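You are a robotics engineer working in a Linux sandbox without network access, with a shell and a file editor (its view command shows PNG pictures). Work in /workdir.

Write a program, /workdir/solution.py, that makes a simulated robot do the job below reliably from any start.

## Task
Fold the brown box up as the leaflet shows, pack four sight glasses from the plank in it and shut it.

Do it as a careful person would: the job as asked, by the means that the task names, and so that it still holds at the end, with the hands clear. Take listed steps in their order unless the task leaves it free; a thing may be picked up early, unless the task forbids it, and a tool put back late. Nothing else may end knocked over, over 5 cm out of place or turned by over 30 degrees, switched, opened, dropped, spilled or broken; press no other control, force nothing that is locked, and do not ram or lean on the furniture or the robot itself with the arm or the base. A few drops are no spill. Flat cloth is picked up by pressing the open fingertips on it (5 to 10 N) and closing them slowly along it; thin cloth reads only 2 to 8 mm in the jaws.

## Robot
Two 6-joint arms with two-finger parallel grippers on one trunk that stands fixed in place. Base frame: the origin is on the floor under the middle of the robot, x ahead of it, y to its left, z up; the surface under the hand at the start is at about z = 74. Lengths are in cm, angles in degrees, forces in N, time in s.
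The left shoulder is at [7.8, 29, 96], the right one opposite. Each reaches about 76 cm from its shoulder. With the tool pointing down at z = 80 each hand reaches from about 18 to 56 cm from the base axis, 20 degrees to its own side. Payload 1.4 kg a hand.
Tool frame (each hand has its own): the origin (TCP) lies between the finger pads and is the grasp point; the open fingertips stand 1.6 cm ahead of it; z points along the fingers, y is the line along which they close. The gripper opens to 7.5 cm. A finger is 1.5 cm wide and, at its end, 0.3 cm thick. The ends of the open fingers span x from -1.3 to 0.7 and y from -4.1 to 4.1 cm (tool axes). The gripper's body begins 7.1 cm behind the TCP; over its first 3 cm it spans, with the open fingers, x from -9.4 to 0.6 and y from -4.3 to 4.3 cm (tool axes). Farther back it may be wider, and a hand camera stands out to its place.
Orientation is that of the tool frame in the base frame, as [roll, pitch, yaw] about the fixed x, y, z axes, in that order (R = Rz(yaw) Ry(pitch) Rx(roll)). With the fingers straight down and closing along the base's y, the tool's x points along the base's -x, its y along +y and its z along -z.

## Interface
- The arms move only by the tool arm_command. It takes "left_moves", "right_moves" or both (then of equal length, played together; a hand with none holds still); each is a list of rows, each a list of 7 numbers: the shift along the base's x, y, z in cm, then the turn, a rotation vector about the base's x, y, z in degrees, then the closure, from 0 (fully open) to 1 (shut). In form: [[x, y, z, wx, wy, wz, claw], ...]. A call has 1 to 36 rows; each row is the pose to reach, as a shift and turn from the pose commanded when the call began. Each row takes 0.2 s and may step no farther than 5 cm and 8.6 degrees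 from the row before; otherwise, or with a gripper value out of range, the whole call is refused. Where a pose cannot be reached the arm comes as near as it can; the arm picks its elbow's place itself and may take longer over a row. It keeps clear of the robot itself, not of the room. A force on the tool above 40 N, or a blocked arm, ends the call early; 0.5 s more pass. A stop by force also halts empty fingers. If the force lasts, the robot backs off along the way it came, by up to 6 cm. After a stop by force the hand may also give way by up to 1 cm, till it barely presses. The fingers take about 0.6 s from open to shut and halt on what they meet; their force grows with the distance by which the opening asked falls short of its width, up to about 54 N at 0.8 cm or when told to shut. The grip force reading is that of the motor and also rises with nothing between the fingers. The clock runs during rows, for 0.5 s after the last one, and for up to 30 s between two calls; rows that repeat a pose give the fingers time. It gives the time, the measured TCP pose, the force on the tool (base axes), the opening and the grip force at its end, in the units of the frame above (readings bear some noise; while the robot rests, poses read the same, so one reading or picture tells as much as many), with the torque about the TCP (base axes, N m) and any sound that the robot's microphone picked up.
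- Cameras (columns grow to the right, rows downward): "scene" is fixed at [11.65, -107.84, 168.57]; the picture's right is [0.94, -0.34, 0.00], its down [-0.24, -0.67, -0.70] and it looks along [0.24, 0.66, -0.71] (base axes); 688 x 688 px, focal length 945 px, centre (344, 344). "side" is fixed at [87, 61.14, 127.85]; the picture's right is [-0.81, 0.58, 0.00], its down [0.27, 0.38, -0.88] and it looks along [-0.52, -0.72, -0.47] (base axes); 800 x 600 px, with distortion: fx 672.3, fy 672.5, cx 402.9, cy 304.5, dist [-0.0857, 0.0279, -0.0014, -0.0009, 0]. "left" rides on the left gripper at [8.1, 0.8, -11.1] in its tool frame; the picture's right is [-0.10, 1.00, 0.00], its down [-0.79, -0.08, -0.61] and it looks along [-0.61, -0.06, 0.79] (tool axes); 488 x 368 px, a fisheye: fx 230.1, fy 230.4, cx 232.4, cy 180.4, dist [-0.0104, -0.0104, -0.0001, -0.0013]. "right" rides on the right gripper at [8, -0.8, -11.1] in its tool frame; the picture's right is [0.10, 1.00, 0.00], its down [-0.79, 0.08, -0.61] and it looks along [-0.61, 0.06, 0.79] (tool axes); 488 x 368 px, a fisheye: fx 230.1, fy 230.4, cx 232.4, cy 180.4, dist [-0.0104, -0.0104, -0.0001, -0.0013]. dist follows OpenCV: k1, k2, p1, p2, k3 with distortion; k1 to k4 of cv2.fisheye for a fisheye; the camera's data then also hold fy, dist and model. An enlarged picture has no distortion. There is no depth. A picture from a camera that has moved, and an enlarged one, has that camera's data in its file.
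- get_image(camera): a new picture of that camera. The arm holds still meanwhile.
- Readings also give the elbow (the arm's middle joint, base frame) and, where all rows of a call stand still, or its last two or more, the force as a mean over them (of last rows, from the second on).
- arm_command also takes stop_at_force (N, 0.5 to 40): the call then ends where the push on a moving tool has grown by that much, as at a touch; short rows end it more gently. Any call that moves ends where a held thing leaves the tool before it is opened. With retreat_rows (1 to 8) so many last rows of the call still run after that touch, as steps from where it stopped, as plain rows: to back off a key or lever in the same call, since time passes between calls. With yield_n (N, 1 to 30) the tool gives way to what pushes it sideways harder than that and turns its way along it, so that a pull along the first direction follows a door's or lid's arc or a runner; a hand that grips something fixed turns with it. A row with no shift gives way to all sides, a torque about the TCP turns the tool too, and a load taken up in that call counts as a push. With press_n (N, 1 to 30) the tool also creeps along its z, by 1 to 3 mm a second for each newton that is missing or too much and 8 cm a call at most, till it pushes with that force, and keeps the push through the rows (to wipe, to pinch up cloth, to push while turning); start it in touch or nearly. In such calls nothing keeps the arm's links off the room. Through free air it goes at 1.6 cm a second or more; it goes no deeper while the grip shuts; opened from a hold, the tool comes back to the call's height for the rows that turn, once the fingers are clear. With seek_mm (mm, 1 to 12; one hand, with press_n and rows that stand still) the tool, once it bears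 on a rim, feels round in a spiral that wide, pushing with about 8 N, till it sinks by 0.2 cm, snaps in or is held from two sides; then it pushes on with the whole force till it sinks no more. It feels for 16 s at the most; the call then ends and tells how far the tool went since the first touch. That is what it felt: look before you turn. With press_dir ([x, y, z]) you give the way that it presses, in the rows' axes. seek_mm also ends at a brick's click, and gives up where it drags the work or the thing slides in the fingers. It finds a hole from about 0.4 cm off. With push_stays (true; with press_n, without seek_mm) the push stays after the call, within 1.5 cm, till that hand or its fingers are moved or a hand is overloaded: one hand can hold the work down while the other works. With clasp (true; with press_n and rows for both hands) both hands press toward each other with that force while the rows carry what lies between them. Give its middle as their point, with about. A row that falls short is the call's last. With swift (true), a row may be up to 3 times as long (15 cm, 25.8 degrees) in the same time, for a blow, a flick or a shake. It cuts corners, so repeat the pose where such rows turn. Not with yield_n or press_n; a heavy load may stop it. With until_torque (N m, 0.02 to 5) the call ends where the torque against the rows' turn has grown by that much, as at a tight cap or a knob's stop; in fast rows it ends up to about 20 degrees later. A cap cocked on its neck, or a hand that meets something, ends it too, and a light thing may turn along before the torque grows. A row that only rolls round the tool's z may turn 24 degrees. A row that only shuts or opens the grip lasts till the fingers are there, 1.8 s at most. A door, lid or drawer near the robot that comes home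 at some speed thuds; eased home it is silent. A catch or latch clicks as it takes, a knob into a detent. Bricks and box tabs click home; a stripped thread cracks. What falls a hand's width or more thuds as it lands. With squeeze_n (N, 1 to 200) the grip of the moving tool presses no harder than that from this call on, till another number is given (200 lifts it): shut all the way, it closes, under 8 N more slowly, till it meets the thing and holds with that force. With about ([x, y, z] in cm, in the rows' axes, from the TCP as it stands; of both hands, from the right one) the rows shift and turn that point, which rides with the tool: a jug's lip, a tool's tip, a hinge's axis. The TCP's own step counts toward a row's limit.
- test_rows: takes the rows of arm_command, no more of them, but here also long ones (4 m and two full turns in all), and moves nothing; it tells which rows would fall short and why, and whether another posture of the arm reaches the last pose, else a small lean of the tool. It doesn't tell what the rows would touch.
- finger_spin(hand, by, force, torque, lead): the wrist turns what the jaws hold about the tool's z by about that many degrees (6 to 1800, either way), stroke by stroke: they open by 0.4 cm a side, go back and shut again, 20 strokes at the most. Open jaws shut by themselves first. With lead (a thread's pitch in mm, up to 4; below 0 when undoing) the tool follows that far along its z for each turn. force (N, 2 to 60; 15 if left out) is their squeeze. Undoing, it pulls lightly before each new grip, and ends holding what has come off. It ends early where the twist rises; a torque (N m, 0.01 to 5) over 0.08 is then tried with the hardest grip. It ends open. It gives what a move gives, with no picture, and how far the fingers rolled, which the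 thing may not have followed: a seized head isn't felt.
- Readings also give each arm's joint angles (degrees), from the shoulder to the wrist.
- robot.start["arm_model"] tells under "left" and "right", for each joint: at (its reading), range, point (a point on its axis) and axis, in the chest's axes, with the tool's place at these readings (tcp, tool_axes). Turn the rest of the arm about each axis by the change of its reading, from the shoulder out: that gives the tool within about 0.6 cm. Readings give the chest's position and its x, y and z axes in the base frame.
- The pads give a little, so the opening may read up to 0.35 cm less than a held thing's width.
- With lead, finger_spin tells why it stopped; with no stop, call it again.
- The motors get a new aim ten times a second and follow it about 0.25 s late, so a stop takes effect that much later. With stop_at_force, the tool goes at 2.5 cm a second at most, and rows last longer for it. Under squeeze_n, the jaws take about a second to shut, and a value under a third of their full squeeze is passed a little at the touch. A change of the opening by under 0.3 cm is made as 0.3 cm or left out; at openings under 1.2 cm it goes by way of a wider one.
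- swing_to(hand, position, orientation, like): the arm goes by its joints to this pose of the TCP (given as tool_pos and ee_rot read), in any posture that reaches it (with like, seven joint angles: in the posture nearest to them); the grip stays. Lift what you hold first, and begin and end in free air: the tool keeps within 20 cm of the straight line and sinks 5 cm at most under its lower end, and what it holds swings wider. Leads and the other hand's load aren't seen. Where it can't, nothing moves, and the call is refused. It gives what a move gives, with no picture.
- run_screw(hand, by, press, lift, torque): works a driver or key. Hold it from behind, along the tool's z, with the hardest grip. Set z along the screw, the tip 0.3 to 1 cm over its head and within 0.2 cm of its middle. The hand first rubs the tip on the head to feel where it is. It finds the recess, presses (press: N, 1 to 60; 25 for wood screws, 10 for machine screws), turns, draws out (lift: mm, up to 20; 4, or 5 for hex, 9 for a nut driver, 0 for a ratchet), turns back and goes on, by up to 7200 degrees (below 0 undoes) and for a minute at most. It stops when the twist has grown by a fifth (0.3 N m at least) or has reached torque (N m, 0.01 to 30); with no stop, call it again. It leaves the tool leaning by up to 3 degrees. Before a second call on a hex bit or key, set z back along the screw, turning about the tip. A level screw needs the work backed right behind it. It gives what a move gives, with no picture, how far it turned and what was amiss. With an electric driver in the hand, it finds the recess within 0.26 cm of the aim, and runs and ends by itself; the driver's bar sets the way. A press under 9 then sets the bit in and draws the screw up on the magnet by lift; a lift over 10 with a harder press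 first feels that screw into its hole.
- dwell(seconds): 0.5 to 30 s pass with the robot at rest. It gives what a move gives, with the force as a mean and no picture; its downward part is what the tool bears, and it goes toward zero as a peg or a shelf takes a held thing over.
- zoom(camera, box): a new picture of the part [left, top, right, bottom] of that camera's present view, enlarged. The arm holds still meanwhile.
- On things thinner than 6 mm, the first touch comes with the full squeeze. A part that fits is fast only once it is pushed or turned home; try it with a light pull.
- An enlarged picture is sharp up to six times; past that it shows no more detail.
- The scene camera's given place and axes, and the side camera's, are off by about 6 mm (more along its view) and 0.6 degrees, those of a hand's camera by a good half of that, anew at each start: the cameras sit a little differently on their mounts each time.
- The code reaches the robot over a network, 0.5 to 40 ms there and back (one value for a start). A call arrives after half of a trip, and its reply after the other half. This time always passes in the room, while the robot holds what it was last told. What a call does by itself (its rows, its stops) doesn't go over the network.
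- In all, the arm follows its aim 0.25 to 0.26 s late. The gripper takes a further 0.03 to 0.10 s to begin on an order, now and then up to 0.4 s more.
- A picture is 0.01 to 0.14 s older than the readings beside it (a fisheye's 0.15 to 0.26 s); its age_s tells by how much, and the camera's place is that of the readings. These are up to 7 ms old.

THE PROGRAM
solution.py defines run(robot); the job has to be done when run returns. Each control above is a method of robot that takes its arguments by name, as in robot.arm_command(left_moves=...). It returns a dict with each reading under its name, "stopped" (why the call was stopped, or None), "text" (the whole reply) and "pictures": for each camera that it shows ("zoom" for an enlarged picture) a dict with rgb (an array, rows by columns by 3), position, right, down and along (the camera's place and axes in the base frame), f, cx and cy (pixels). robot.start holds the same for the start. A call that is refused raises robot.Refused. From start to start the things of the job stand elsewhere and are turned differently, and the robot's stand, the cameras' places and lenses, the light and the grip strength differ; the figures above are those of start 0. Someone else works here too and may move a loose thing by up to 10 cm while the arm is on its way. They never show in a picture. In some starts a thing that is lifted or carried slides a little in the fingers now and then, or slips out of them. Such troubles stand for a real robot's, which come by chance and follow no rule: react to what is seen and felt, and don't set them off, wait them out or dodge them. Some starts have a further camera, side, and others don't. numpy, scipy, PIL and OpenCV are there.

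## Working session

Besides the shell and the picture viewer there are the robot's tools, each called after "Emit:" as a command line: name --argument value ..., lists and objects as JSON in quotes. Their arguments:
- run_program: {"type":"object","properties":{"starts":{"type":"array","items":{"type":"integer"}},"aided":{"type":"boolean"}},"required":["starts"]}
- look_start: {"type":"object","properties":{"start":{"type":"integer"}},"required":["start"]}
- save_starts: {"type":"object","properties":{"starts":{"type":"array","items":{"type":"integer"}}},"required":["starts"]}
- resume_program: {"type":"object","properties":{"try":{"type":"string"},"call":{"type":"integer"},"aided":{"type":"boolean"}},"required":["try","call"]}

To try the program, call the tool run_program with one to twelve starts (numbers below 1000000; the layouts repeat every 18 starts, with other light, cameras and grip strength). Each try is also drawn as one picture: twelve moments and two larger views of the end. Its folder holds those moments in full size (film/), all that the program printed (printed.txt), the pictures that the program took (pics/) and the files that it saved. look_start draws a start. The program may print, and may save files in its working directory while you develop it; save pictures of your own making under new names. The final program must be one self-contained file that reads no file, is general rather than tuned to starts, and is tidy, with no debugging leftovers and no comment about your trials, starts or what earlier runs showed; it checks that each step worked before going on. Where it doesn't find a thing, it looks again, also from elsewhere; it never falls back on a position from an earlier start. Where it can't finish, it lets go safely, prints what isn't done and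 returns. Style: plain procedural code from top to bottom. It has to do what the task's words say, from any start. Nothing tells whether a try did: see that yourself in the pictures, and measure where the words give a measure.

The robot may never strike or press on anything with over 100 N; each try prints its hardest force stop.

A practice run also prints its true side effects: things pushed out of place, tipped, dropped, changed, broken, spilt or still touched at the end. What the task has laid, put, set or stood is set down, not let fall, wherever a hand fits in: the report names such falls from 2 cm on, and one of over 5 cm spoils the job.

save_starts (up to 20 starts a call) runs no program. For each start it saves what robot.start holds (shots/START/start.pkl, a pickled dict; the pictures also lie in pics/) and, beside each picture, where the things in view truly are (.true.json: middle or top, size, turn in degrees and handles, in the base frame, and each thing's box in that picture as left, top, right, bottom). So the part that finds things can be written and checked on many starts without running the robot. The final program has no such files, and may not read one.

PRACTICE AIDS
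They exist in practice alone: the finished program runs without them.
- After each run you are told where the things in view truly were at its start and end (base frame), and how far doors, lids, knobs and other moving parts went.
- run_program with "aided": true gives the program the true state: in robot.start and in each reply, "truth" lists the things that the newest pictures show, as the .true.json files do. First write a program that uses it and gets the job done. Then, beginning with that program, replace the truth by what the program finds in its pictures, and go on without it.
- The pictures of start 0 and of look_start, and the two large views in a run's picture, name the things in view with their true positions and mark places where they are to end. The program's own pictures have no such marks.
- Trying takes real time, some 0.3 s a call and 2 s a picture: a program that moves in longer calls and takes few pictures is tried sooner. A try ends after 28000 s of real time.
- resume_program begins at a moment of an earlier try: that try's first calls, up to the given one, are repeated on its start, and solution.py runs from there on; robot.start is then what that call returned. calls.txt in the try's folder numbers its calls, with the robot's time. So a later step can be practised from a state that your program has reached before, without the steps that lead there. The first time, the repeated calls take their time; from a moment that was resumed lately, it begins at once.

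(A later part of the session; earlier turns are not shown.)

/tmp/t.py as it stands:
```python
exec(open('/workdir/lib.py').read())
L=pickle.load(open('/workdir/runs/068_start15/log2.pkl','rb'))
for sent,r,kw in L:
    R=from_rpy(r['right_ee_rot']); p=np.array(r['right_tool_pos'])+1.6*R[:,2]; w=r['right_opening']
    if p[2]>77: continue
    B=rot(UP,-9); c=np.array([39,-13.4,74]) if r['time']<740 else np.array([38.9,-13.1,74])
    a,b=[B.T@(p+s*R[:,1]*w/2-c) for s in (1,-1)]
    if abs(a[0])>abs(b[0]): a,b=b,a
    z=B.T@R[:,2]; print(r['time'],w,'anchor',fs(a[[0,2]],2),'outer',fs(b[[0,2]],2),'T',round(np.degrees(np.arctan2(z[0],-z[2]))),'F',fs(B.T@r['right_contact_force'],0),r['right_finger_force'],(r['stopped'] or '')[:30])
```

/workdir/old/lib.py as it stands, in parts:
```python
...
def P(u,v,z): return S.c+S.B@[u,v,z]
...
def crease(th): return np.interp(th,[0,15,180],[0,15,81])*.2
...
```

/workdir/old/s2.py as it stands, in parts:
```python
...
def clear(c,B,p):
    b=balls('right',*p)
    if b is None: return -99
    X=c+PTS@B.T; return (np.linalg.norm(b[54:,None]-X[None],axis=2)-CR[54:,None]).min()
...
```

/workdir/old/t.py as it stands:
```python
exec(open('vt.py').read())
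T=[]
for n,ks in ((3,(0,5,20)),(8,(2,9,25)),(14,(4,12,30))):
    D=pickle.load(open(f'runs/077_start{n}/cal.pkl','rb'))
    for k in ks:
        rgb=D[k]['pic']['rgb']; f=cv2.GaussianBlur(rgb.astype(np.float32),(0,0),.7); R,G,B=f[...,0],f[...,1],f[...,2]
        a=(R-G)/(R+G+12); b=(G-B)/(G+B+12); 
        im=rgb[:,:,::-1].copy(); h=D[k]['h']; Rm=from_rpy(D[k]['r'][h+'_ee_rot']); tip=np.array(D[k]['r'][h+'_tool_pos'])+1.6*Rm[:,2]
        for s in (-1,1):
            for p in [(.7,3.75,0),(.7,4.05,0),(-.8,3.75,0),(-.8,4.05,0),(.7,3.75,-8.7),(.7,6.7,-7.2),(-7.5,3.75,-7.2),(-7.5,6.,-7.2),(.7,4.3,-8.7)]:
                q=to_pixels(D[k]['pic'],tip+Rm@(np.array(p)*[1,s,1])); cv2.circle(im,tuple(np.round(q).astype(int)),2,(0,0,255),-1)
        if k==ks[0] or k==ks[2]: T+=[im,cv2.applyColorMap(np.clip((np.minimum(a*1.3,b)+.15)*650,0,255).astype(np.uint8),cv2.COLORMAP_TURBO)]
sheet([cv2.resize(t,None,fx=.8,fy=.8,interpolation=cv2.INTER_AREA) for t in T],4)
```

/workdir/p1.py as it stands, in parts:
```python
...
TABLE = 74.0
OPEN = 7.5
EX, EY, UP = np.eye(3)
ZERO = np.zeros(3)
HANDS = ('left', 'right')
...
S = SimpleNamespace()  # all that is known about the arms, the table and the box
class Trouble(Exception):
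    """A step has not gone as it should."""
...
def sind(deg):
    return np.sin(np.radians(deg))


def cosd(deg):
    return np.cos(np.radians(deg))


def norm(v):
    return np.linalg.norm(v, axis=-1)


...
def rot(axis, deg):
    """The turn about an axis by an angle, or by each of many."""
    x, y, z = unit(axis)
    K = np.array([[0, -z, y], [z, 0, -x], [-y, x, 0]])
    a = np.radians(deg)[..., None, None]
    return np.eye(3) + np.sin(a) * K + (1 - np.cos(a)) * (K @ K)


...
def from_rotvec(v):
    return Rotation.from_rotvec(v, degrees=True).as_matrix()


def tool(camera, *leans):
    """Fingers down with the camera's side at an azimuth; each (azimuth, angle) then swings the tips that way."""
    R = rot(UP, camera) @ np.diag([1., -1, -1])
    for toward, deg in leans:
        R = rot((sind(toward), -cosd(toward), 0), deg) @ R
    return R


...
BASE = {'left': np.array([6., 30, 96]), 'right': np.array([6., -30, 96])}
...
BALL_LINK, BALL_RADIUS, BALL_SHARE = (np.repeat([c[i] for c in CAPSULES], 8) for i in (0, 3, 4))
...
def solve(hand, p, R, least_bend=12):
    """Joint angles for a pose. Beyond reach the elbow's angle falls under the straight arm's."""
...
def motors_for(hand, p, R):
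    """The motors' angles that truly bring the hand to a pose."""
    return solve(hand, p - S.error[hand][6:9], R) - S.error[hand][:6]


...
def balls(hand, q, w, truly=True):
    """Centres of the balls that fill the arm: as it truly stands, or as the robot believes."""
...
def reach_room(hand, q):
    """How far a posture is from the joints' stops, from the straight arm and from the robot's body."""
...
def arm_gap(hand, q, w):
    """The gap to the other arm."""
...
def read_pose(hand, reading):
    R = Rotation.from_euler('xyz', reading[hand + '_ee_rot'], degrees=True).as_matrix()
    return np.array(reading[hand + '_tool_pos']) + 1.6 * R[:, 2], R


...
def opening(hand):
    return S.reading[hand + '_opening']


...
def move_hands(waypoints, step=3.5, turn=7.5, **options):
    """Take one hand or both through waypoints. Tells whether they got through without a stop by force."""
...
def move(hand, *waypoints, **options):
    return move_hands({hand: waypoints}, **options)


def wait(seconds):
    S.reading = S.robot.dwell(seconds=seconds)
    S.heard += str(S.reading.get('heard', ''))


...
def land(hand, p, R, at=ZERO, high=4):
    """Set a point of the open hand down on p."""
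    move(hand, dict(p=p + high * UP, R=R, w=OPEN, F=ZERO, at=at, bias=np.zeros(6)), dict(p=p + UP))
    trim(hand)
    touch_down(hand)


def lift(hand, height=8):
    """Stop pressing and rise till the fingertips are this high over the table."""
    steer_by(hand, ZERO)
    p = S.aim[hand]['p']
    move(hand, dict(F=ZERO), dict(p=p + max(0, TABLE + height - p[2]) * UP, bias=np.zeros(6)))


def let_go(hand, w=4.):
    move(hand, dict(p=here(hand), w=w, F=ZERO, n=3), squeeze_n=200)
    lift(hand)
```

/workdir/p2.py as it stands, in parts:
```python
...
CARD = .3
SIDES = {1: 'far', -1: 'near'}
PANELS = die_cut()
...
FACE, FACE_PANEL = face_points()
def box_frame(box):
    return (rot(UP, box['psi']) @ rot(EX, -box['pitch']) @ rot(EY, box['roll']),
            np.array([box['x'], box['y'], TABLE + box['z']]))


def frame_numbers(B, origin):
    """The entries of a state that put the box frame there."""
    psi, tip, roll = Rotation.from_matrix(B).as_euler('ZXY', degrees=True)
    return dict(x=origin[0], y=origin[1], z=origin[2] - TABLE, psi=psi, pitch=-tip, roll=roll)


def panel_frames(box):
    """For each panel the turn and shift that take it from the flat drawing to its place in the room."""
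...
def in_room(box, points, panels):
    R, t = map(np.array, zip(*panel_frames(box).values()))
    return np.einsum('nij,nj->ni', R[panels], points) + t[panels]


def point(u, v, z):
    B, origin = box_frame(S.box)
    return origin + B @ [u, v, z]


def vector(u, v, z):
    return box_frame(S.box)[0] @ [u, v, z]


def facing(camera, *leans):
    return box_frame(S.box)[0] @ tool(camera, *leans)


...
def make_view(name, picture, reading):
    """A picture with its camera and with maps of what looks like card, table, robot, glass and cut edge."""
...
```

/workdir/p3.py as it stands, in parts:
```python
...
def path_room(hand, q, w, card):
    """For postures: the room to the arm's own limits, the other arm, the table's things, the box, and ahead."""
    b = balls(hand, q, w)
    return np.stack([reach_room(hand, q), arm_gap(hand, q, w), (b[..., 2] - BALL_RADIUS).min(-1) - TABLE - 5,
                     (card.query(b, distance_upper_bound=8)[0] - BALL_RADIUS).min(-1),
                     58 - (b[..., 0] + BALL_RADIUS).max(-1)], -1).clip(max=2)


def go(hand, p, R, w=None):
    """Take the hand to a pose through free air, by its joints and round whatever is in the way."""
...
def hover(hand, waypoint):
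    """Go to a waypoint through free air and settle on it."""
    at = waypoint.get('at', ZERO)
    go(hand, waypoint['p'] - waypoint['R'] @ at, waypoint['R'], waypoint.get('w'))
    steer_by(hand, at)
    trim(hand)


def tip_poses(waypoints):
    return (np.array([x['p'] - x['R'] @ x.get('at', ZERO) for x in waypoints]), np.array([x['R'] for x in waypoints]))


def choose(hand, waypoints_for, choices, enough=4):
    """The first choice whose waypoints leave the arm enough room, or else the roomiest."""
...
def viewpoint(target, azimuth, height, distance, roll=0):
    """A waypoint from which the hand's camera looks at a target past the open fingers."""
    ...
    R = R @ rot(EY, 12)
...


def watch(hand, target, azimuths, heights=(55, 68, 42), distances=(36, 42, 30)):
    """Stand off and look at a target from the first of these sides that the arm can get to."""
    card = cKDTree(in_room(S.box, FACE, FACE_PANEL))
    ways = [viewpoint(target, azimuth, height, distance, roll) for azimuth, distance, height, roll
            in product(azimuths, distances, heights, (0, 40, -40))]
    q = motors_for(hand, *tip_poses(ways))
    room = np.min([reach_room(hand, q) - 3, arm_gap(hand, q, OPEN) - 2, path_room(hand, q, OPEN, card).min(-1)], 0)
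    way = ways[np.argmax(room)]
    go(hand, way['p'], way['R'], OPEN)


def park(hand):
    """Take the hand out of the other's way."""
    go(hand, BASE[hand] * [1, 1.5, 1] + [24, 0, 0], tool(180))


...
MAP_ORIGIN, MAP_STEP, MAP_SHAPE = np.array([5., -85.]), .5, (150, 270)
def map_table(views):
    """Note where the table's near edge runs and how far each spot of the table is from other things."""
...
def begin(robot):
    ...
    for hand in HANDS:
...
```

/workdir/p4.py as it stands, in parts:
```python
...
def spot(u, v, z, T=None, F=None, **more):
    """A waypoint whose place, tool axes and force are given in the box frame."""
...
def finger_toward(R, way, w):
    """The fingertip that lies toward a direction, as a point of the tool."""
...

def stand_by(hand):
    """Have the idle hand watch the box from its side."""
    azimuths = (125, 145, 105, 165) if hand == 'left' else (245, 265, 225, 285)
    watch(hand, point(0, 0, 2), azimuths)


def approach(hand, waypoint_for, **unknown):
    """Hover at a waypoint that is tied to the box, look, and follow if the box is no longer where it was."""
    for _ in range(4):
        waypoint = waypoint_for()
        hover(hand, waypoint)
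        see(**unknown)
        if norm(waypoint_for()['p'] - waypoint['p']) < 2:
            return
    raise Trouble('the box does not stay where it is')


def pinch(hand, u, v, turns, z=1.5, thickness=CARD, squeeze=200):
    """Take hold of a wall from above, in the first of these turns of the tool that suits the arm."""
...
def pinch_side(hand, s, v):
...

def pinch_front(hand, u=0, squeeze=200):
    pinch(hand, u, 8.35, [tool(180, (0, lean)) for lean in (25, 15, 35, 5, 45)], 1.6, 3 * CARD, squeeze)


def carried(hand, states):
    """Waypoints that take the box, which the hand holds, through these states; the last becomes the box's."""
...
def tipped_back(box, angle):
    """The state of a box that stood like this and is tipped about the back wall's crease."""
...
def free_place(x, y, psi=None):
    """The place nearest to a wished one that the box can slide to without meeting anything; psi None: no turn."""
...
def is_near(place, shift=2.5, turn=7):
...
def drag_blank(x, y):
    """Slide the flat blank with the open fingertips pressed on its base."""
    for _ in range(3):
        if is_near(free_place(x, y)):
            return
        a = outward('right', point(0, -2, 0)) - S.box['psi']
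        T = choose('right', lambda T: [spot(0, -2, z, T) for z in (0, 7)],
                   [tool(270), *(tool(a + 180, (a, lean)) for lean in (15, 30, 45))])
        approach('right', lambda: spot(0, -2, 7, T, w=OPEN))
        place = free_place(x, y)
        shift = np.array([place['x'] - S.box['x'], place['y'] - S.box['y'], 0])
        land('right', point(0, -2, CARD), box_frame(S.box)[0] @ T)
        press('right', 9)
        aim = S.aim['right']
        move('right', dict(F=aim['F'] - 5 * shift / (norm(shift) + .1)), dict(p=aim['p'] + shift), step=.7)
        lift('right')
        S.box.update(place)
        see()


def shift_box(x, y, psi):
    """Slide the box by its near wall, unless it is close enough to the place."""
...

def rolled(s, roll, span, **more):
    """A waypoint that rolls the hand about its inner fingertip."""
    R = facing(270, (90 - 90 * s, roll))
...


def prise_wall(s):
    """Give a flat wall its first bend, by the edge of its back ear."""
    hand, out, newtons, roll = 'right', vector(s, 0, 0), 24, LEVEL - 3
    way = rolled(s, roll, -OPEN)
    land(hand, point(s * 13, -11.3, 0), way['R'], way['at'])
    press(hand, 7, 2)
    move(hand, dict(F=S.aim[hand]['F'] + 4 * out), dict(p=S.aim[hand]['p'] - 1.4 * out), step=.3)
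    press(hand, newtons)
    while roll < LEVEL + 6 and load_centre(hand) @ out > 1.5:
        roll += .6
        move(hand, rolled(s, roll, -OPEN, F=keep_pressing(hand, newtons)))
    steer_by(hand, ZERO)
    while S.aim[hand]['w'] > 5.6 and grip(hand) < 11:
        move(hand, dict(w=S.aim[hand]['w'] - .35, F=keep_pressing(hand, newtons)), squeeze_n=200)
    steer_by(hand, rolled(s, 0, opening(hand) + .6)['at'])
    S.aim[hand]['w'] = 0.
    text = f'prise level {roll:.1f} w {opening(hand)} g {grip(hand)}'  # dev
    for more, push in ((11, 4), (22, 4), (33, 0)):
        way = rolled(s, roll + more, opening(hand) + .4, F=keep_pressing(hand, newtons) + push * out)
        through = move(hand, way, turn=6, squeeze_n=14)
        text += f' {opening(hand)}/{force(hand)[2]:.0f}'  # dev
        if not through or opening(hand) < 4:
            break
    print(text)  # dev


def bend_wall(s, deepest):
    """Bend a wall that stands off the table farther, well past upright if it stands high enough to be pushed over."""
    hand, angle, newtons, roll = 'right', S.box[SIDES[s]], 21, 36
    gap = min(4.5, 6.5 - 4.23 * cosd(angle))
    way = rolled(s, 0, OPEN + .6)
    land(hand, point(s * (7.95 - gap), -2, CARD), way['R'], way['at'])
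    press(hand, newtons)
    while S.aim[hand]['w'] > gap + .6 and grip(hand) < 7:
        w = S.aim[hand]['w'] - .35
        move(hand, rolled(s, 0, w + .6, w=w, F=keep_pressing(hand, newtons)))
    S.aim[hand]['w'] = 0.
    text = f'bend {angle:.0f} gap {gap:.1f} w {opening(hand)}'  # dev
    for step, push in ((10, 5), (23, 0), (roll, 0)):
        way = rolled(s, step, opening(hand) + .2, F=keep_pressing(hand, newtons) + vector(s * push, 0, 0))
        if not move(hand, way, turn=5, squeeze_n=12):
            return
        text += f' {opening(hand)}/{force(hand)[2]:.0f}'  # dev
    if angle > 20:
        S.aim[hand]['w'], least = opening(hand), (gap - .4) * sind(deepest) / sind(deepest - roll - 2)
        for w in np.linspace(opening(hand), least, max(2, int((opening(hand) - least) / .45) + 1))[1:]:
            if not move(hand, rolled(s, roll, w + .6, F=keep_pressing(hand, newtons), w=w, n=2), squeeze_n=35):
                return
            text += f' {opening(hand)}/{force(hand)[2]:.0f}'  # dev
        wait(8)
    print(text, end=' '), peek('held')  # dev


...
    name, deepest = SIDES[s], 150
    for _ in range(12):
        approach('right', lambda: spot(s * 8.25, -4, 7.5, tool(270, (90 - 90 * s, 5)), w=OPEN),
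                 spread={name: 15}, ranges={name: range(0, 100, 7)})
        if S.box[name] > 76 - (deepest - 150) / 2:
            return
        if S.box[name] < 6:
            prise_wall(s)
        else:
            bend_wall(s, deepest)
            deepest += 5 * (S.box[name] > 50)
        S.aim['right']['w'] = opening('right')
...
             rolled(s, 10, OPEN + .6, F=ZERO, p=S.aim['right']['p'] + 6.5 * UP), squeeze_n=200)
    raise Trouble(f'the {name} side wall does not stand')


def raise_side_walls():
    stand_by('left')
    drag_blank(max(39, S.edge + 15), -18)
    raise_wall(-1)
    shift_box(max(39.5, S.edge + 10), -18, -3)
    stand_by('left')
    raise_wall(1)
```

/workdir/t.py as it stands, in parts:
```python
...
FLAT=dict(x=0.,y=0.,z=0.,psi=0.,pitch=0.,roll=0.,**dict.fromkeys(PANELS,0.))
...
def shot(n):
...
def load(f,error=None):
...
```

```bash
cd /workdir && python3 - <<'EOF'
s=open('p3.py').read()
a=s.index("def watch("); b=s.index("def park(")
s=s[:a]+'''def stand_by(hand, distance=24):
    """Have the idle hand watch the box, with all of its arm this far off to its own side."""
    side, target = np.sign(BASE[hand][1]), point(0, 0, 2)
    ways = [viewpoint(target, side * azimuth, height, far, roll) for far, height, azimuth, roll
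            in product((42, 48, 54), (45, 36), (95, 110, 125), (0, 45, -45, 90, -90))]
    q = motors_for(hand, *tip_poses(ways))
    aside = (side * (balls(hand, q, OPEN)[..., 1] - target[1]) - BALL_RADIUS).min(-1) - distance
    room = path_room(hand, q, OPEN, cKDTree(in_room(S.box, FACE, FACE_PANEL))).min(-1)
    way = ways[np.argmax(np.min([reach_room(hand, q) - 3, room, aside / 3 + 2], 0))]
    go(hand, way['p'], way['R'], OPEN)


'''+s[b:]
open('p3.py','w').write(s)
s=open('p4.py').read()
a=s.index("def stand_by("); b=s.index("def approach(")
s=s[:a]+s[b:]
open('p4.py','w').write(s)
EOF
cat > p5.py <<'EOF'


# ------------------------------------------------------------------------------------------- the ears and the front

def sweep_ear(hand, s, end):
    """Swing an ear in with the pad of an open finger; s tells the side wall, end is 1 at the front, -1 at the back."""
    camera, w = (270 if hand == 'right' else 90), 3.6

    def waypoint(T, angle, z=1.3, off=0):
        normal = np.array([s * cosd(angle), end * sind(angle), 0])
        behind = off + 1.2 * abs(sind(angle)) + .7 * max(0, -cosd(angle))
        u, v, _ = 4.1 * np.array([-s * sind(angle), end * cosd(angle), 0]) + behind * normal
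        return spot(s * 8.55 + u, end * 8.33 + v, z, T, np.interp(angle, (0, 15, 155), (0, 1.5, 4)) * normal,
                    w=w, at=finger_toward(T, s * EX, w))

    leans = (8, 18, 28, 0) if end * sind(camera) < 0 else (33, 40, 26)
    T = choose(hand, lambda T: [waypoint(T, angle) for angle in (0, 75, 150)],
               [tool(camera, (camera + 180, lean), (90 + 90 * s, 8)) for lean in leans])
    hover(hand, waypoint(T, 0, 7, 1.5))
    move(hand, waypoint(T, 0, 1.3, 1.8), *(waypoint(T, angle) for angle in range(0, 151, 15)), step=1)
    show('ear', hand), peek('bent')  # dev
    move(hand, waypoint(T, 110), waypoint(T, 95, 7.5), step=2)
    S.box[f"{SIDES[s]} {'front' if end > 0 else 'back'} ear"] = 83.


def turn_ears_in():
    shift_box(max(38, S.edge + 9), -17, -3)
    stand_by('right')
    pinch_side('left', -1, 6)
    for s, end in ((1, 1), (1, -1), (-1, -1)):
        sweep_ear('right', s, end)
    let_go('left')
    stand_by('left')
    pinch_side('right', 1, -4)
    sweep_ear('left', -1, 1)
    stand_by('left')
    let_go('right')
    see()


def fold_front():
    """Tip the box back, get a finger under the inner wall, and roll it up, over and down between the side walls."""
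    hand, flat = 'left', dict(S.box)

    def waypoint(v, z, lean=45, w=0., Fv=0, Fz=0):
        return spot(1, v, z, tool(180, (0, side), (270, lean)), (0, Fv, Fz), w=w, at=-w / 2 * EY)

    def arc(angle, push):
        return dict(waypoint(8.65 + 7 * cosd(angle), 7 * sind(angle), 45, 0, push * sind(angle), -push * cosd(angle)), n=3)

    pinch_side('right', 1, -4)
    flat = dict(S.box)
    side = choose(hand, lambda lean: [spot(1, v, z, tool(180, (0, lean), (270, tilt)), w=0)
                                      for v, z, tilt in ((20.5, 3.8, 45), (6, 7, 30), (8, 1.2, 0))], (20, 28, 36, 12))
    up = carried('right', [tipped_back(flat, 18)])
    down = [dict(carried('right', [tipped_back(flat, angle)])[-1], n=3) for angle in (12, 6, 0)]
    hover(hand, waypoint(21.5, 10))
    move('right', *up, turn=3)
    move(hand, waypoint(20.5, 3.9))
    trim(hand)
    move(hand, waypoint(15, 3.5), step=1)
    peek('under')  # dev
    move_hands({hand: [arc(angle, 2) for angle in (34, 44, 54)], 'right': down})
    move(hand, *(arc(angle, 3) for angle in (66, 78, 90)), step=.8)
    peek('90'), show('', hand)  # dev
    move(hand, waypoint(6.8, 7.7, 38, 4.2, 3, 3), waypoint(5.6, 6.6, 30, 4, 4, 4), step=.6, turn=4)
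    peek('over'), show('', hand)  # dev
    move('right', dict(w=3., n=3))
    for way in ((5.2, 5.4, 25, 3.6, 3, 7), (5.2, 4.5, 20, 3.4, 4, 9), (5.6, 3.3, 14, 3.3, 0, 4),
                (5.9, 1.7, 4, 3, 0, 3), (6.4, 1.3, 0, 2.1, 2, 3)):
        move(hand, waypoint(*way), step=.6, turn=4)
        peek(str(way[:2])), show('', hand)  # dev
    move(hand, spot(1, 8.1, 1.3, F=ZERO, w=0., at=ZERO, n=5), dict(n=3), squeeze_n=200)
    peek('shut'), show('', hand)  # dev
    lift('right')
    let_go(hand)
    S.box.update({name: 90. for name in PANELS if name.endswith('front ear')}, front=90., top=75., inner=105.,
                 far=88., near=88.)
    stand_by('right')
    see()


def click_tabs():
    """Press the front wall's ridge down while the other hand squeezes the inner wall's tabs into their slots."""
    S.heard = ''
    pinch_front('left', -4.3, 6)
    T = choose('right', lambda T: [spot(6.5, 7.9, z, T, w=0) for z in (4.3, 7)],
               [tool(270, (90, lean), (180, side)) for side, lean in product((10, 18), (2, 10, 18, 26))])
    hover('right', spot(6.5, 7.9, 7, T, w=0.))
    move('right', spot(6.5, 7.9, 5.4))
    touch_down('right')
    press('right', 19)
    for squeeze in (15, 40, 40):
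        move('left', dict(w=1.6, n=3))
        move('left', dict(w=0., n=6), squeeze_n=squeeze)
        peek(f'sq {squeeze}'), show('', 'right')  # dev
        if S.heard.count('click') >= 2 and squeeze > 15:
            break
    lift('right')
    stand_by('right')
    let_go('left')
    if S.heard.count('click') < 2:
        raise Trouble('the tabs of the inner wall have not clicked home')
    S.box.update(top=88., inner=92.)


# ------------------------------------------------------------------------------------- the lid's wings and its tuck

FLAPS = {  # where the fingers take each flap in the flat drawing, the tool's axes there, and how far it is rolled
    'far wing': (10, -25.35, tool(180, (90, 90)), 120),
    'near wing': (-10, -25.35, tool(0, (90, 90)), 120),
    'tuck': (0, -30.85, tool(145, (55, 90)), 112)}
ALOFT = dict(x=1, y=1, z=1, psi=3, pitch=4, roll=4, back=3, lid=2)


def aloft(x, y, z, psi, pitch):
    """The state of the box with the foot of its front wall at this place."""
    B = rot(UP, psi) @ rot(EX, -pitch)
    return frame_numbers(B, np.array([x, y, TABLE + z]) - 8.8 * B[:, 1])


def at_flap(name, angle, back=0, above=0, **more):
    u, v, T, _ = FLAPS[name]
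    R, t = panel_frames(dict(S.box, **{name: angle}))[name]
    return dict(p=t + R @ ([u, v, CARD / 2 + above] - back * T[:, 2]), R=R @ T, **more)


def crease_flap(name):
    """Take a flap of the raised lid by its faces and roll it about its crease."""
    hand, most = 'right', FLAPS[name][3]
    hover(hand, at_flap(name, 25 if name == 'tuck' else -30, 9 if name == 'tuck' else 12, 4, w=OPEN))
    see(ALOFT, cameras=(*HANDS, 'scene'))
    hover(hand, at_flap(name, 0, 6 if name == 'tuck' else 8, w=6.))
    move(hand, at_flap(name, 0), step=1.5)
    trim(hand)
    move(hand, dict(w=0., n=6), squeeze_n=25)
    show(name, hand)  # dev
    move(hand, *(at_flap(name, angle) for angle in np.linspace(0, most, 9)[1:]), turn=6)
    peek('rolled')  # dev
    move(hand, *(at_flap(name, angle) for angle in (97, 79, 61)))
    move(hand, dict(w=2.5, n=3), at_flap(name, 61, 7 if name == 'tuck' else 9))
    S.box[name] = 56.


def crease_lid():
    """The left hand holds the tray in the air, lid up, where the right hand can roll the lid's flaps."""
    place = free_place(max(38, S.edge + 11), -12, -8)
    pinch_front('left')
    park('right')
    x, y, _ = point(0, 8.8, 0)
    move('left', *carried('left', [aloft(x, y, 8, S.box['psi'], 30), aloft(44, 8, 8, -43, 37)]), step=2.5, turn=6)
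    trim('left')
    for name in ('far wing', 'near wing'):
        crease_flap(name)
    park('right')
    move('left', *carried('left', [aloft(42, 4, 8.5, 5, 40)]), step=2.5, turn=6)
    trim('left')
    crease_flap('tuck')
    park('right')
    x, y, _ = box_frame({**S.box, **place, 'pitch': 0, 'roll': 0})[0][:, 1] * 8.8 + [place['x'], place['y'], 0]
    steps = [aloft(x, y, z, place['psi'], pitch) for z, pitch in ((8, 15), (.4, 2), (0, 0))]
    move('left', *carried('left', steps), step=2.5, turn=6)
    trim('left')
    let_go('left')
    S.box.update(z=0., pitch=0., roll=0., back=0., lid=0.)
    stand_by('left')


def flatten_wing(s):
    """Press a creased wing over flat on the lid, so that it springs back no farther than upright."""
    hand, name, newtons = 'right', SIDES[s] + ' wing', 22
    approach(hand, lambda: spot(s * 7.5, -22, 9, tool(270, (90 - 90 * s, 10)), w=OPEN), spread={name: 10})
    way = rolled(s, 10, OPEN)
    land(hand, point(s * 3.3, -22, CARD), way['R'], way['at'], 5)
    press(hand, newtons)
    for push, part in ((3, ((6.4, 19), (5.3, 30))), (0, ((4.1, 36), (3.2, 36))), (0, ((2.6, 31), (2.1, 19), (2, 5)))):
        F = keep_pressing(hand, newtons) + vector(s * push, 0, 0)
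        if not move(hand, *(rolled(s, roll, w, w=w, F=F, n=2) for w, roll in part), squeeze_n=30):
            break
    wait(1.5)
    peek('held')  # dev
    move(hand, rolled(s, 30, 3, w=3., F=8 * UP, n=2), rolled(s, 30, OPEN, w=OPEN, n=4),
         dict(p=S.aim[hand]['p'] + 7 * UP, F=ZERO), squeeze_n=200)
    S.box[name] = 95.


def bend_back_wall():
    """Tip the tray back over its back wall, which stays raised a little afterwards."""
    pinch_front('right')
    flat = dict(S.box)
    move('right', *carried('right', [tipped_back(flat, angle) for angle in (27, 54, 80)]), turn=6)
    peek('pitched')  # dev
    move('right', *carried('right', [tipped_back(flat, angle) for angle in (54, 27, 0)]), turn=7)
    let_go('right')
    S.box['back'] = 24.
    stand_by('right')
    see(dict(back=10, lid=4))
EOF
cat > dry.py <<'EOF'
"""dry.py 'steps' starts... : kinematic dry run"""
exec(open('/workdir/t.py').read())
import traceback
def fs(v,n=1): return ' '.join(f'{x:.{n}f}' for x in v)
for f in sorted(glob.glob('p[4-9].py')): exec(compile(open(f).read(),f,'exec'))
def where(): return ' '.join(f'{f.name}:{f.lineno}' for f in traceback.extract_stack() if f.filename[:2] in ('p4','p5','p6','p7'))
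worst={}
class Fake:
    class Refused(Exception): pass
    def __init__(s,start): s.start=start; s.r={k:v for k,v in start.items() if k not in ('pictures','arm_model')}; s.r['stopped']=None
    def arm_command(s,**k):
        q={}
        for h in HANDS:
            p,R=read_pose(h,s.r); m=k.get(h+'_moves')
            if not m: continue
            m=np.array(m); Rs=from_rotvec(m[:,3:6])@R; tcp=p-1.6*R[:,2]+m[:,:3]; q[h]=solve(h,tcp+1.6*Rs[...,2],Rs,0)
            s.r[h+'_tool_pos']=list(tcp[-1]); s.r[h+'_ee_rot']=list(Rotation.from_matrix(Rs[-1]).as_euler('xyz',degrees=True)); s.r[h+'_opening']=max(OPEN*(1-m[-1,6]),.5); s.r[h+'_finger_force']=0
            w=where(); a=worst.setdefault((w,h),[9,9]); a[0]=min(a[0],reach_room(h,q[h]).min()); a[1]=min(a[1],arm_gap(h,q[h],OPEN*(1-m[:,6].mean())).min())
        return dict(s.r)
    def dwell(s,**k): return dict(s.r)
def see(*a,**k): return []
def peek(*a): pass
def show(*a): pass
def touch_down(hand): move(hand,dict(p=S.aim[hand]['p']-UP))
def press(hand,n,tries=0): move(hand,dict(F=n*UP)); S.heard+='click click'
def trim(*a): pass
def keep_pressing(hand,n): return n*UP
def load_centre(h): return ZERO
_pw,_bw=prise_wall,bend_wall
def prise_wall(s): _pw(s); S.box[SIDES[s]]=15; S.box['x']-=s
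def bend_wall(s,d): _bw(s,d); S.box[SIDES[s]]+=33; S.box['x']-=s
_print=print
exec(open('dry_extra.py').read())
for n in sys.argv[2:]:
    st,th=shot(n); t=th['brown box']; S.error={n:np.zeros(15) for n in (*HANDS,'scene','side')}
    views=[make_view(k,p,st) for k,p in st['pictures'].items()]
    begin(Fake(st)); S.box.update(x=t['centre'][0],y=t['centre'][1],z=0.,psi=t['yaw']%360-180); map_table(views); TH=th
    real=glob.glob(f'runs/*_start{n}/cp*calibrate*')
    if real: s=pickle.load(open(sorted(real)[-1],'rb'))[0]; S.clear,S.edge=s['clear'],s['edge']
    else:
        cells=np.stack([*np.indices(MAP_SHAPE)*MAP_STEP+MAP_ORIGIN[:,None,None]],-1); gl=[t['centre'][:2] for f in glob.glob(f'shots/{n}/pics/*.true.json') for t in json.load(open(f))['things'] if t['name']=='sight glass']
        pl=[t['centre'][:2] for f in glob.glob(f'shots/{n}/pics/*.true.json') for t in json.load(open(f))['things'] if 'plug' in t['name']]
        d=cdist(cells.reshape(-1,2),gl).min(1)-4.5
        if pl: d=np.minimum(d,cdist(cells.reshape(-1,2),pl).min(1)-1)
        S.clear=np.float32(d.clip(0).reshape(MAP_SHAPE))
    worst.clear(); print=lambda *a,**k:None; out=[]
    park('right')
    for step in sys.argv[1].split(';'):
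        try: exec(step)
        except Trouble as e: out.append(f'TROUBLE {e} {[f"{f.name}:{f.lineno}" for f in traceback.extract_tb(e.__traceback__)][2:]}'); break
        out.append(fs([S.box[k] for k in ('x','y','psi')],0)+' |')
    print=_print; print(n,'edge',S.edge,*out)
    for (w,h),a in worst.items():
        if a[0]<1.5 or a[1]<.8: print('     ',h[0],fs(a),w)
EOF
echo "" > dry_extra.py; time python3 dry.py "raise_side_walls();turn_ears_in();fold_front();click_tabs()" 15 17 9 4 2>&1 | cut -c1-220
```

```text
15 edge 24.5 36 -18 -3 | 36 -18 -3 | 36 -18 -3 | TROUBLE there is no free way for the right hand ['click_tabs:89', 'hover:46', 'go:36']
      r 0.9 9.0 turn_ears_in:28
      r 0.9 2.7 fold_front:79
17 edge 29.5 36 -18 -3 | 36 -18 -3 | 36 -18 -3 | TROUBLE there is no free way for the right hand ['click_tabs:89', 'hover:46', 'go:36']
      r 0.3 9.0 raise_side_walls:212 raise_wall:201 bend_wall:178
      r 0.3 9.0 raise_side_walls:212 raise_wall:201 bend_wall:184
      r 0.9 9.0 turn_ears_in:28
      r 0.9 2.7 fold_front:79
9 edge 20.5 36 -21 -3 | 36 -21 -3 | 36 -21 -3 | TROUBLE there is no free way for the right hand ['click_tabs:89', 'hover:46', 'go:36']
      r 0.7 2.9 turn_ears_in:31 sweep_ear:19
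      r 0.4 2.3 turn_ears_in:31 sweep_ear:20
4 edge 24.5 36 -26 -3 | 36 -26 -3 | 36 -26 -3 | 36 -26 -3 |
      r 0.3 9.0 raise_side_walls:212 raise_wall:199 prise_wall:142
      r 0.3 9.0 raise_side_walls:212 raise_wall:199 prise_wall:143
      r 0.3 9.0 raise_side_walls:212 raise_wall:199 prise_wall:144
      r 0.3 9.0 raise_side_walls:212 raise_wall:199 prise_wall:145
      r 0.3 9.0 raise_side_walls:212 raise_wall:199 prise_wall:151
      r 0.3 9.0 raise_side_walls:212 raise_wall:199 prise_wall:157
      r 0.3 9.0 raise_side_walls:212 raise_wall:204
      r 0.3 9.0 turn_ears_in:28
      r 0.3 3.7 turn_ears_in:31 sweep_ear:19
      r 0.3 0.8 turn_ears_in:31 sweep_ear:20
      r 0.3 2.1 fold_front:79
      l 1.3 9.0 click_tabs:86 pinch_front:54 pinch:37
      l 1.3 9.0 click_tabs:86 pinch_front:54 pinch:39
      r 1.5 4.5 click_tabs:89
      l 1.3 3.5 click_tabs:94
      l 1.3 3.5 click_tabs:95
      r 0.3 1.5 click_tabs:100
      l 1.3 9.0 click_tabs:101
real	0m38.376s
user	0m30.998s
sys	0m7.411s
```

```bash
cd /workdir && python3 - <<'EOF'
s=open('dry.py').read()
s=s.replace("a=worst.setdefault((w,h),[9,9]); a[0]=min(a[0],reach_room(h,q[h]).min());","a=worst.setdefault((w,h),[9,9,0]); rr=reach_room(h,q[h]); a[2]=q[h][np.argmin(rr)] if rr.min()<a[0] else a[2]; a[0]=min(a[0],rr.min());")
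s=s.replace("print('     ',h[0],fs(a),w)","print('     ',h[0],fs(a[:2]),w,'q',fs(a[2],0))")
open('dry.py','w').write(s)
EOF
export OMP_NUM_THREADS=1 OPENBLAS_NUM_THREADS=1; time python3 dry.py "raise_side_walls();turn_ears_in();fold_front();click_tabs()" 17 9 4 2>&1 | cut -c1-220 | awk '!s[$NF $(NF-1) $(NF-2)]++'
```

```text
17 edge 29.5 36 -18 -3 | 36 -18 -3 | 36 -18 -3 | TROUBLE there is no free way for the right hand ['click_tabs:89', 'hover:46', 'go:36']
      r 0.3 9.0 raise_side_walls:212 raise_wall:201 bend_wall:178 q 17 83 31 88 11 77
      r 0.3 9.0 raise_side_walls:212 raise_wall:201 bend_wall:184 q 17 81 36 88 12 77
      r 0.9 9.0 turn_ears_in:28 q -58 18 117 86 40 -117
      r 0.7 2.9 turn_ears_in:31 sweep_ear:19 q -26 1 143 43 33 117
      r 0.4 2.3 turn_ears_in:31 sweep_ear:20 q -26 13 148 26 33 118
4 edge 24.5 36 -26 -3 | 36 -26 -3 | 36 -26 -3 | 36 -26 -3 |
      r 0.3 9.0 raise_side_walls:212 raise_wall:199 prise_wall:142 q -13 13 136 27 3 118
      r 0.3 9.0 raise_side_walls:212 raise_wall:199 prise_wall:143 q -13 21 139 17 4 118
      r 0.3 9.0 raise_side_walls:212 raise_wall:199 prise_wall:144 q -13 21 139 13 5 118
      r 0.3 9.0 raise_side_walls:212 raise_wall:199 prise_wall:145 q -12 23 136 18 6 118
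      r 0.3 9.0 raise_side_walls:212 raise_wall:199 prise_wall:151 q -12 23 137 21 5 118
      r 0.3 9.0 raise_side_walls:212 raise_wall:199 prise_wall:157 q -8 29 125 32 1 118
      r 0.3 9.0 raise_side_walls:212 raise_wall:204 q -8 30 122 35 -1 118
      r 0.3 9.0 turn_ears_in:28 q -78 18 118 88 37 -113
      r 0.3 3.7 turn_ears_in:31 sweep_ear:19 q -31 6 135 47 27 118
      r 0.3 0.8 turn_ears_in:31 sweep_ear:20 q -32 10 143 34 26 118
      l 1.3 9.0 click_tabs:86 pinch_front:54 pinch:37 q -64 67 49 51 22 59
      r 1.5 4.5 click_tabs:89 q -76 17 118 87 36 -109
real	0m23.190s
user	0m18.714s
sys	0m4.387s
```

```bash
cd /workdir && python3 - <<'EOF'
s=open('p3.py').read()
s=s.replace('''def stand_by(hand, distance=24):
    """Have the idle hand watch the box, with all of its arm this far off to its own side."""''','''def stand_by(hand):
    """Have the idle hand watch the box from well off to its own side."""''')
s=s.replace("aside = (side * (balls(hand, q, OPEN)[..., 1] - target[1]) - BALL_RADIUS).min(-1) - distance","aside = (side * (balls(hand, q, OPEN)[..., 1] - target[1]))[:, BALL_LINK < 2].min(-1) - 26")
s=s.replace("(95, 110, 125), (0, 45, -45, 90, -90))]","(80, 95, 110, 125), (0, 45, -45, 90, -90))]").replace("product((42, 48, 54), (45, 36),","product((42, 48, 54), (45, 54, 36),")
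open('p3.py','w').write(s)
s=open('p4.py').read()
s=s.replace('''def pinch_front(hand, u=0, squeeze=200):
    pinch(hand, u, 8.35, [tool(180, (0, lean)) for lean in (25, 15, 35, 5, 45)], 1.6, 3 * CARD, squeeze)''','''def pinch_front(hand, u=0, leans=(25, 15, 35, 5, 45), squeeze=200):
    pinch(hand, u, 8.35, [tool(180, (0, lean)) for lean in leans], 1.6, 3 * CARD, squeeze)''')
s=s.replace('''def rolled(s, roll, span, **more):
    """A waypoint that rolls the hand about its inner fingertip."""
    R = facing(270, (90 - 90 * s, roll))
    return dict(R=R, at=finger_toward(R, vector(-s, 0, 0), span), **more)
''','''def rolled(s, roll, span, **more):
    """A waypoint that rolls the right hand about its inner fingertip, its camera staying on the side it is on."""
    R = facing(90 * np.sign(S.aim['right']['R'][:, 0] @ vector(0, 1, 0)), (90 - 90 * s, roll))
    return dict(R=R, at=finger_toward(R, vector(-s, 0, 0), span), **more)


def stand_over(s, v, **unknown):
    """Hover across a side crease, with the camera toward the end of the box that suits the arm; tells which."""
    def waypoint(end, roll=5, z=7.5):
        return spot(s * 8, v(end), z, tool(90 * end, (90 - 90 * s, roll)), w=OPEN)

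    end = choose('right', lambda end: [waypoint(end), waypoint(end, -5, 0), waypoint(end, 36, 2)], (-1, 1))
    approach('right', lambda: waypoint(end), **unknown)
    return end
''')
s=s.replace('''def prise_wall(s):
    """Give a flat wall its first bend, by the edge of its back ear."""''','''def prise_wall(s, end):
    """Give a flat wall its first bend, by the edge of an ear."""''').replace("point(s * 13, -11.3, 0)","point(s * 13, end * 11.3, 0)")
s=s.replace("def bend_wall(s, deepest)","def bend_wall(s, end, deepest)").replace("point(s * (7.95 - gap), -2, CARD)","point(s * (7.95 - gap), 2 * end, CARD)")
a=s.index("def raise_wall(s)")
s=s[:a]+'''def raise_wall(s):
    name, deepest = SIDES[s], 150
    for _ in range(12):
        flat = S.box[name] < 6
        drag_blank(max(38 + s, S.edge + (15 if flat and s < 0 else 10)), -18)
        end = stand_over(s, lambda end: end * (8 if flat else 4), spread={name: 15}, ranges={name: range(0, 100, 7)})
        if S.box[name] > 76 - (deepest - 150) / 2:
            return
        if S.box[name] < 6:
            prise_wall(s, end)
        else:
            bend_wall(s, end, deepest)
            deepest += 5 * (S.box[name] > 50)
        S.aim['right']['w'] = opening('right')
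        move('right', rolled(s, 18, OPEN + .6, F=6 * UP, n=4, w=OPEN),
             rolled(s, 10, OPEN + .6, F=ZERO, p=S.aim['right']['p'] + 6.5 * UP), squeeze_n=200)
        see({name: 15}, {name: range(0, 100, 7)})
    raise Trouble(f'the {name} side wall does not stand')


def raise_side_walls():
    stand_by('left')
    raise_wall(-1)
    shift_box(max(39.5, S.edge + 10), -18, -3)
    stand_by('left')
    raise_wall(1)
'''
s=s.replace("if is_near(free_place(x, y)):","if is_near(free_place(x, y), 3.5):")
open('p4.py','w').write(s)
s=open('p5.py').read()
s=s.replace("[tool(camera, (camera + 180, lean), (90 + 90 * s, 8)) for lean in leans])","[tool(camera - yaw, (camera + 180, lean), (90 + 90 * s, 8)) for yaw in (0, 10, 20) for lean in leans])")
s=s.replace("    pinch_front('left', -4.3, 6)\n","    shift_box(max(38, S.edge + 10), -14, -5)\n    stand_by('right')\n    pinch_front('left', -4.3, (33, 38), 6)\n")
open('p5.py','w').write(s)
s=open('dry.py').read()
s=s.replace("def prise_wall(s): _pw(s)","def prise_wall(s,e): _pw(s,e)").replace("def bend_wall(s,d): _bw(s,d)","def bend_wall(s,e,d): _bw(s,e,d)")
open('dry.py','w').write(s)
EOF
export OMP_NUM_THREADS=1 OPENBLAS_NUM_THREADS=1; cat > dd.sh <<'EOF'
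#!/bin/bash
export OMP_NUM_THREADS=1 OPENBLAS_NUM_THREADS=1; cd /workdir; s=$1; shift; n=$#; a="${@:1:$((n/2))}"; b="${@:$((n/2+1))}"
python3 dry.py "$s" $a > /tmp/d1 2>&1 & python3 dry.py "$s" $b > /tmp/d2 2>&1; wait; cat /tmp/d1 /tmp/d2 | cut -c1-200 | awk '/^ /{k=$1 $4; if(s[k]++<1) print; next} {delete s; print}'
EOF
chmod +x dd.sh; time ./dd.sh "raise_side_walls();turn_ears_in();fold_front();click_tabs();crease_lid();flatten_wing(-1);flatten_wing(1);bend_back_wall()" 17 9 4 0 5 6 7 16
```

```text
17 edge 29.5 38 -18 -2 | 38 -18 -2 | 38 -18 -2 | 40 -14 -5 | 40 -12 -8 | 40 -12 -8 | 40 -12 -8 | 40 -12 -8 |
      r 0.1 9.0 crease_lid:156 crease_flap:143 q 95 -39 112 64 -36 -5
      r 0.7 9.0 crease_lid:157 q 90 -37 111 64 -36 -4
9 edge 20.5 36 -21 2 | 38 -21 -3 | 38 -21 -3 | 38 -14 -5 | 38 -12 -8 | 38 -12 -8 | 38 -12 -8 | 38 -12 -8 |
      r 7.5 -0.1 click_tabs:86 shift_box:119 q 13 16 155 -12 41 65
      r 6.0 0.5 click_tabs:87 q -12 9 132 40 44 49
      r 0.1 9.0 crease_lid:156 crease_flap:143 q 95 -39 112 64 -36 -5
      r 0.7 9.0 crease_lid:157 q 90 -37 111 64 -36 -4
4 edge 24.5 36 -26 -3 | 36 -26 -3 | 36 -26 -3 | 38 -16 -5 | 38 -16 -5 | 38 -16 -5 | 38 -16 -5 | 38 -16 -5 |
      r 0.6 9.0 turn_ears_in:28 q -54 -2 111 87 39 115
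      r 0.6 3.1 fold_front:79 q -54 -2 111 87 39 115
      r 6.3 -1.2 click_tabs:86 shift_box:119 q -17 19 147 23 45 109
      r 5.8 -2.3 click_tabs:87 q -47 26 104 82 47 32
      r 0.1 9.0 crease_lid:156 crease_flap:143 q 95 -39 112 64 -36 -5
      r 0.7 9.0 crease_lid:157 q 90 -37 111 64 -36 -4
0 edge 18.5 36 -19 2 | 36 -19 2 | 36 -19 2 | 38 -14 -5 | 38 -12 -8 | 38 -12 -8 | 38 -12 -8 | 38 -12 -8 |
      r 6.6 0.7 click_tabs:86 shift_box:119 q -0 16 151 9 45 92
      r 0.1 9.0 crease_lid:156 crease_flap:143 q 95 -39 112 64 -36 -5
      r 0.7 9.0 crease_lid:157 q 90 -37 111 64 -36 -4
5 edge 15.5 36 -18 -3 | 36 -18 -3 | 36 -18 -3 | 38 -14 -5 | 38 -12 -8 | 38 -12 -8 | 38 -12 -8 | 38 -12 -8 |
      r 7.5 0.7 click_tabs:86 shift_box:121 q 13 16 155 -12 41 65
      r 0.1 9.0 crease_lid:156 crease_flap:143 q 95 -39 112 64 -36 -5
      r 0.7 9.0 crease_lid:157 q 90 -37 111 64 -36 -4
6 edge 21.5 36 -18 -3 | 36 -18 -3 | 36 -18 -3 | 38 -14 -5 | 38 -12 -8 | 38 -12 -8 | 38 -12 -8 | 38 -12 -8 |
      r 0.3 9.0 raise_side_walls:223 raise_wall:210 prise_wall:152 q 1 11 138 26 3 118
      r 7.5 0.7 click_tabs:86 shift_box:121 q 13 16 155 -12 41 65
      r 0.1 9.0 crease_lid:156 crease_flap:143 q 95 -39 112 64 -36 -5
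      r 0.7 9.0 crease_lid:157 q 90 -37 111 64 -36 -4
7 edge 14.0 36 -19 -3 | 36 -19 -3 | 36 -19 -3 | 38 -14 -5 | 38 -12 -8 | 38 -12 -8 | 38 -12 -8 | 38 -12 -8 |
      r 6.3 0.7 click_tabs:86 shift_box:119 q 2 14 155 1 44 83
      r 0.1 9.0 crease_lid:156 crease_flap:143 q 95 -39 112 64 -36 -5
      r 0.7 9.0 crease_lid:157 q 90 -37 111 64 -36 -4
16 edge 23.0 36 -25 -3 | 36 -25 -3 | 36 -25 -3 | 38 -16 0 | 38 -16 0 | 38 -16 0 | 38 -16 0 | 38 -16 0 |
      r 0.9 9.0 turn_ears_in:28 q -77 16 121 87 37 -114
      r 0.9 2.1 fold_front:79 q -77 16 121 87 37 -114
      r 6.4 -0.4 click_tabs:86 shift_box:119 q -13 18 148 20 45 105
      r 5.8 -0.7 click_tabs:87 q -47 26 104 82 47 32
      l 1.2 9.0 click_tabs:88 pinch_front:54 pinch:37 q -60 44 95 23 28 56
      l 1.2 3.6 click_tabs:96 q -60 44 95 23 28 56
      l 1.2 3.6 click_tabs:97 q -60 44 95 23 28 56
      l 1.2 9.0 click_tabs:103 q -60 44 95 23 28 56
      r 0.1 9.0 crease_lid:156 crease_flap:143 q 95 -39 112 64 -36 -5
      r 0.7 9.0 crease_lid:157 q 90 -37 111 64 -36 -4
real	0m53.421s
user	1m22.572s
sys	0m14.549s
```

```bash
cd /workdir && cat > c4.py <<'EOF'
exec(open('t.py').read())
for f in ('p4.py','p5.py'): exec(open(f).read())
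rng=np.random.default_rng(int(sys.argv[2])); ZR=eval(sys.argv[3]); YR=eval(sys.argv[4])
name=sys.argv[1]; s={'far':1,'near':-1,'tuck':0}[name]; nm=name+' wing' if s else 'tuck'
def local(lam,side):
    T=tool(90+90*side+lam,(90+lam,90)); u,v=(s*10,-25.35) if s else (0,-30.85); P=[];R=[]
    for a,b in ((0,7),(0,0),(30,0),(60,0),(90,0),(120 if s else 112,0),(61,0),(61,7)):
        Q,t=panel_frames(dict(FLAT,z=-TABLE,**{nm:a}))[nm]; P.append(t+Q@([u,v,.15]-b*T[:,2])); R.append(Q@T)
    return np.array(P),np.array(R)
face=in_room(dict(FLAT,z=-TABLE,far=90,near=90,front=90,top=90,inner=90),FACE,FACE_PANEL)[::7]
def score(X,lam,side):
    B=rot(UP,X[:,3])@rot(EX,-X[:,4]); o=X[:,:3]+TABLE*UP-8.8*B[:,:,1]; P,R=local(lam,side)
    q=solve('right',o[:,None]+np.einsum('nij,kj->nki',B,P),B[:,None]@R); r=reach_room('right',q).min(1)
    best=np.full(len(X),-99.); bl=np.zeros(len(X))
    for lean in (25,):
        ql=solve('left',o+B@[0,8.35,1.6],B@tool(180,(0,lean))); b=balls('left',ql,1); l=np.minimum(reach_room('left',ql),3*((b[...,2]-BALL_RADIUS)[:,16:].min(1)-TABLE-3.2)+3)
        bl[l>best]=lean; best=np.maximum(best,l)
    pts=o[:,None]+np.einsum('nij,kj->nki',B,face); shelf=norm(np.maximum(np.abs(pts-[4.1,0,82.3])-[12.2,43,2.6],0)).min(1); col=norm(pts[...,:2]-[6,-30]).min(1)-10
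    return np.minimum(np.minimum(r,best),np.minimum(shelf,col)*1.5),r,best
res=[]
for side in (1,-1):
  for lam in (-45,-30,-15,0,15,30,45):
    lo=np.array([26,YR[0],ZR[0],-70,15]); hi=np.array([50,YR[1],ZR[1],45,75]); X=rng.uniform(lo,hi,(1200,5))
    for it in range(3):
        sc,r,l=score(X,lam,side); i=np.argsort(-sc)[:12]; top=(sc[i[0]],r[i[0]],l[i[0]],side,lam,X[i[0]]); X=np.clip(np.repeat(X[i],30,0)+rng.normal(size=(360,5))*(hi-lo)*.06/(it+1),lo,hi)
    res.append(top)
for t in sorted(res,key=lambda t:-t[0])[:5]: print(name,fs(t[:3]),'side',t[3],'lam',t[4],fs(t[5],0))
EOF
export OMP_NUM_THREADS=1 OPENBLAS_NUM_THREADS=1; (for n in far near tuck; do python3 c4.py $n 0 "(0,0)" "(-22,-7)"; done > /tmp/a) & (for n in far near tuck; do python3 c4.py $n 0 "(5,10)" "(-15,12)"; done > /tmp/b); wait; cat /tmp/a; echo; cat /tmp/b
```

```text
far 9.9 11.4 9.9 side 1 lam 0 48 -8 0 -39 38
far 7.7 8.9 7.7 side 1 lam -15 46 -7 0 -39 43
far 3.0 3.7 3.0 side 1 lam -30 43 -8 0 -40 52
far 2.3 2.3 4.6 side 1 lam 15 46 -7 0 -51 39
far -0.0 0.2 -0.0 side 1 lam -45 44 -10 0 -46 57
near 7.4 7.4 13.6 side 1 lam -15 50 -7 0 -18 27
near 6.1 6.1 12.9 side 1 lam -30 49 -10 0 -18 26
near 3.3 3.3 14.2 side 1 lam -45 47 -9 0 -15 24
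near 3.2 3.4 3.2 side -1 lam -15 45 -7 0 -49 51
near 2.5 2.5 4.4 side -1 lam 0 39 -7 0 -66 45
tuck 14.3 14.3 14.3 side 1 lam -45 50 -9 0 -2 23
tuck 13.5 13.5 13.5 side 1 lam -30 50 -7 0 -14 28
tuck 6.4 6.4 10.1 side 1 lam -15 50 -7 0 -34 23
tuck 1.3 1.3 1.5 side 1 lam 0 50 -9 0 -46 20
tuck -0.1 -0.1 5.1 side 1 lam 30 48 -7 0 -54 19

far 20.9 20.9 21.0 side 1 lam -15 49 11 6 -21 42
far 20.3 20.3 21.3 side 1 lam 0 50 12 5 -22 26
far 17.7 17.7 18.5 side 1 lam -30 47 12 5 -18 47
far 14.6 14.6 16.4 side 1 lam -45 48 11 6 -24 60
far 13.6 13.6 18.3 side 1 lam 15 50 12 5 -32 29
near 15.3 15.3 16.2 side -1 lam 15 37 11 9 -60 48
near 14.9 14.9 15.0 side -1 lam 0 42 12 8 -62 34
near 13.4 13.4 14.8 side -1 lam 30 33 12 6 -54 60
near 12.2 12.2 19.8 side 1 lam -15 50 12 8 -4 21
near 11.8 11.8 12.7 side -1 lam -15 49 12 5 -39 43
tuck 19.3 20.4 19.3 side 1 lam -45 50 7 8 6 26
tuck 17.9 18.5 17.9 side 1 lam -30 48 7 8 -1 24
tuck 9.8 9.8 17.0 side 1 lam -15 47 10 5 -14 16
tuck 5.7 5.7 13.1 side -1 lam 45 29 12 5 -70 46
tuck 2.3 2.3 14.0 side -1 lam 30 46 11 10 -70 19
```

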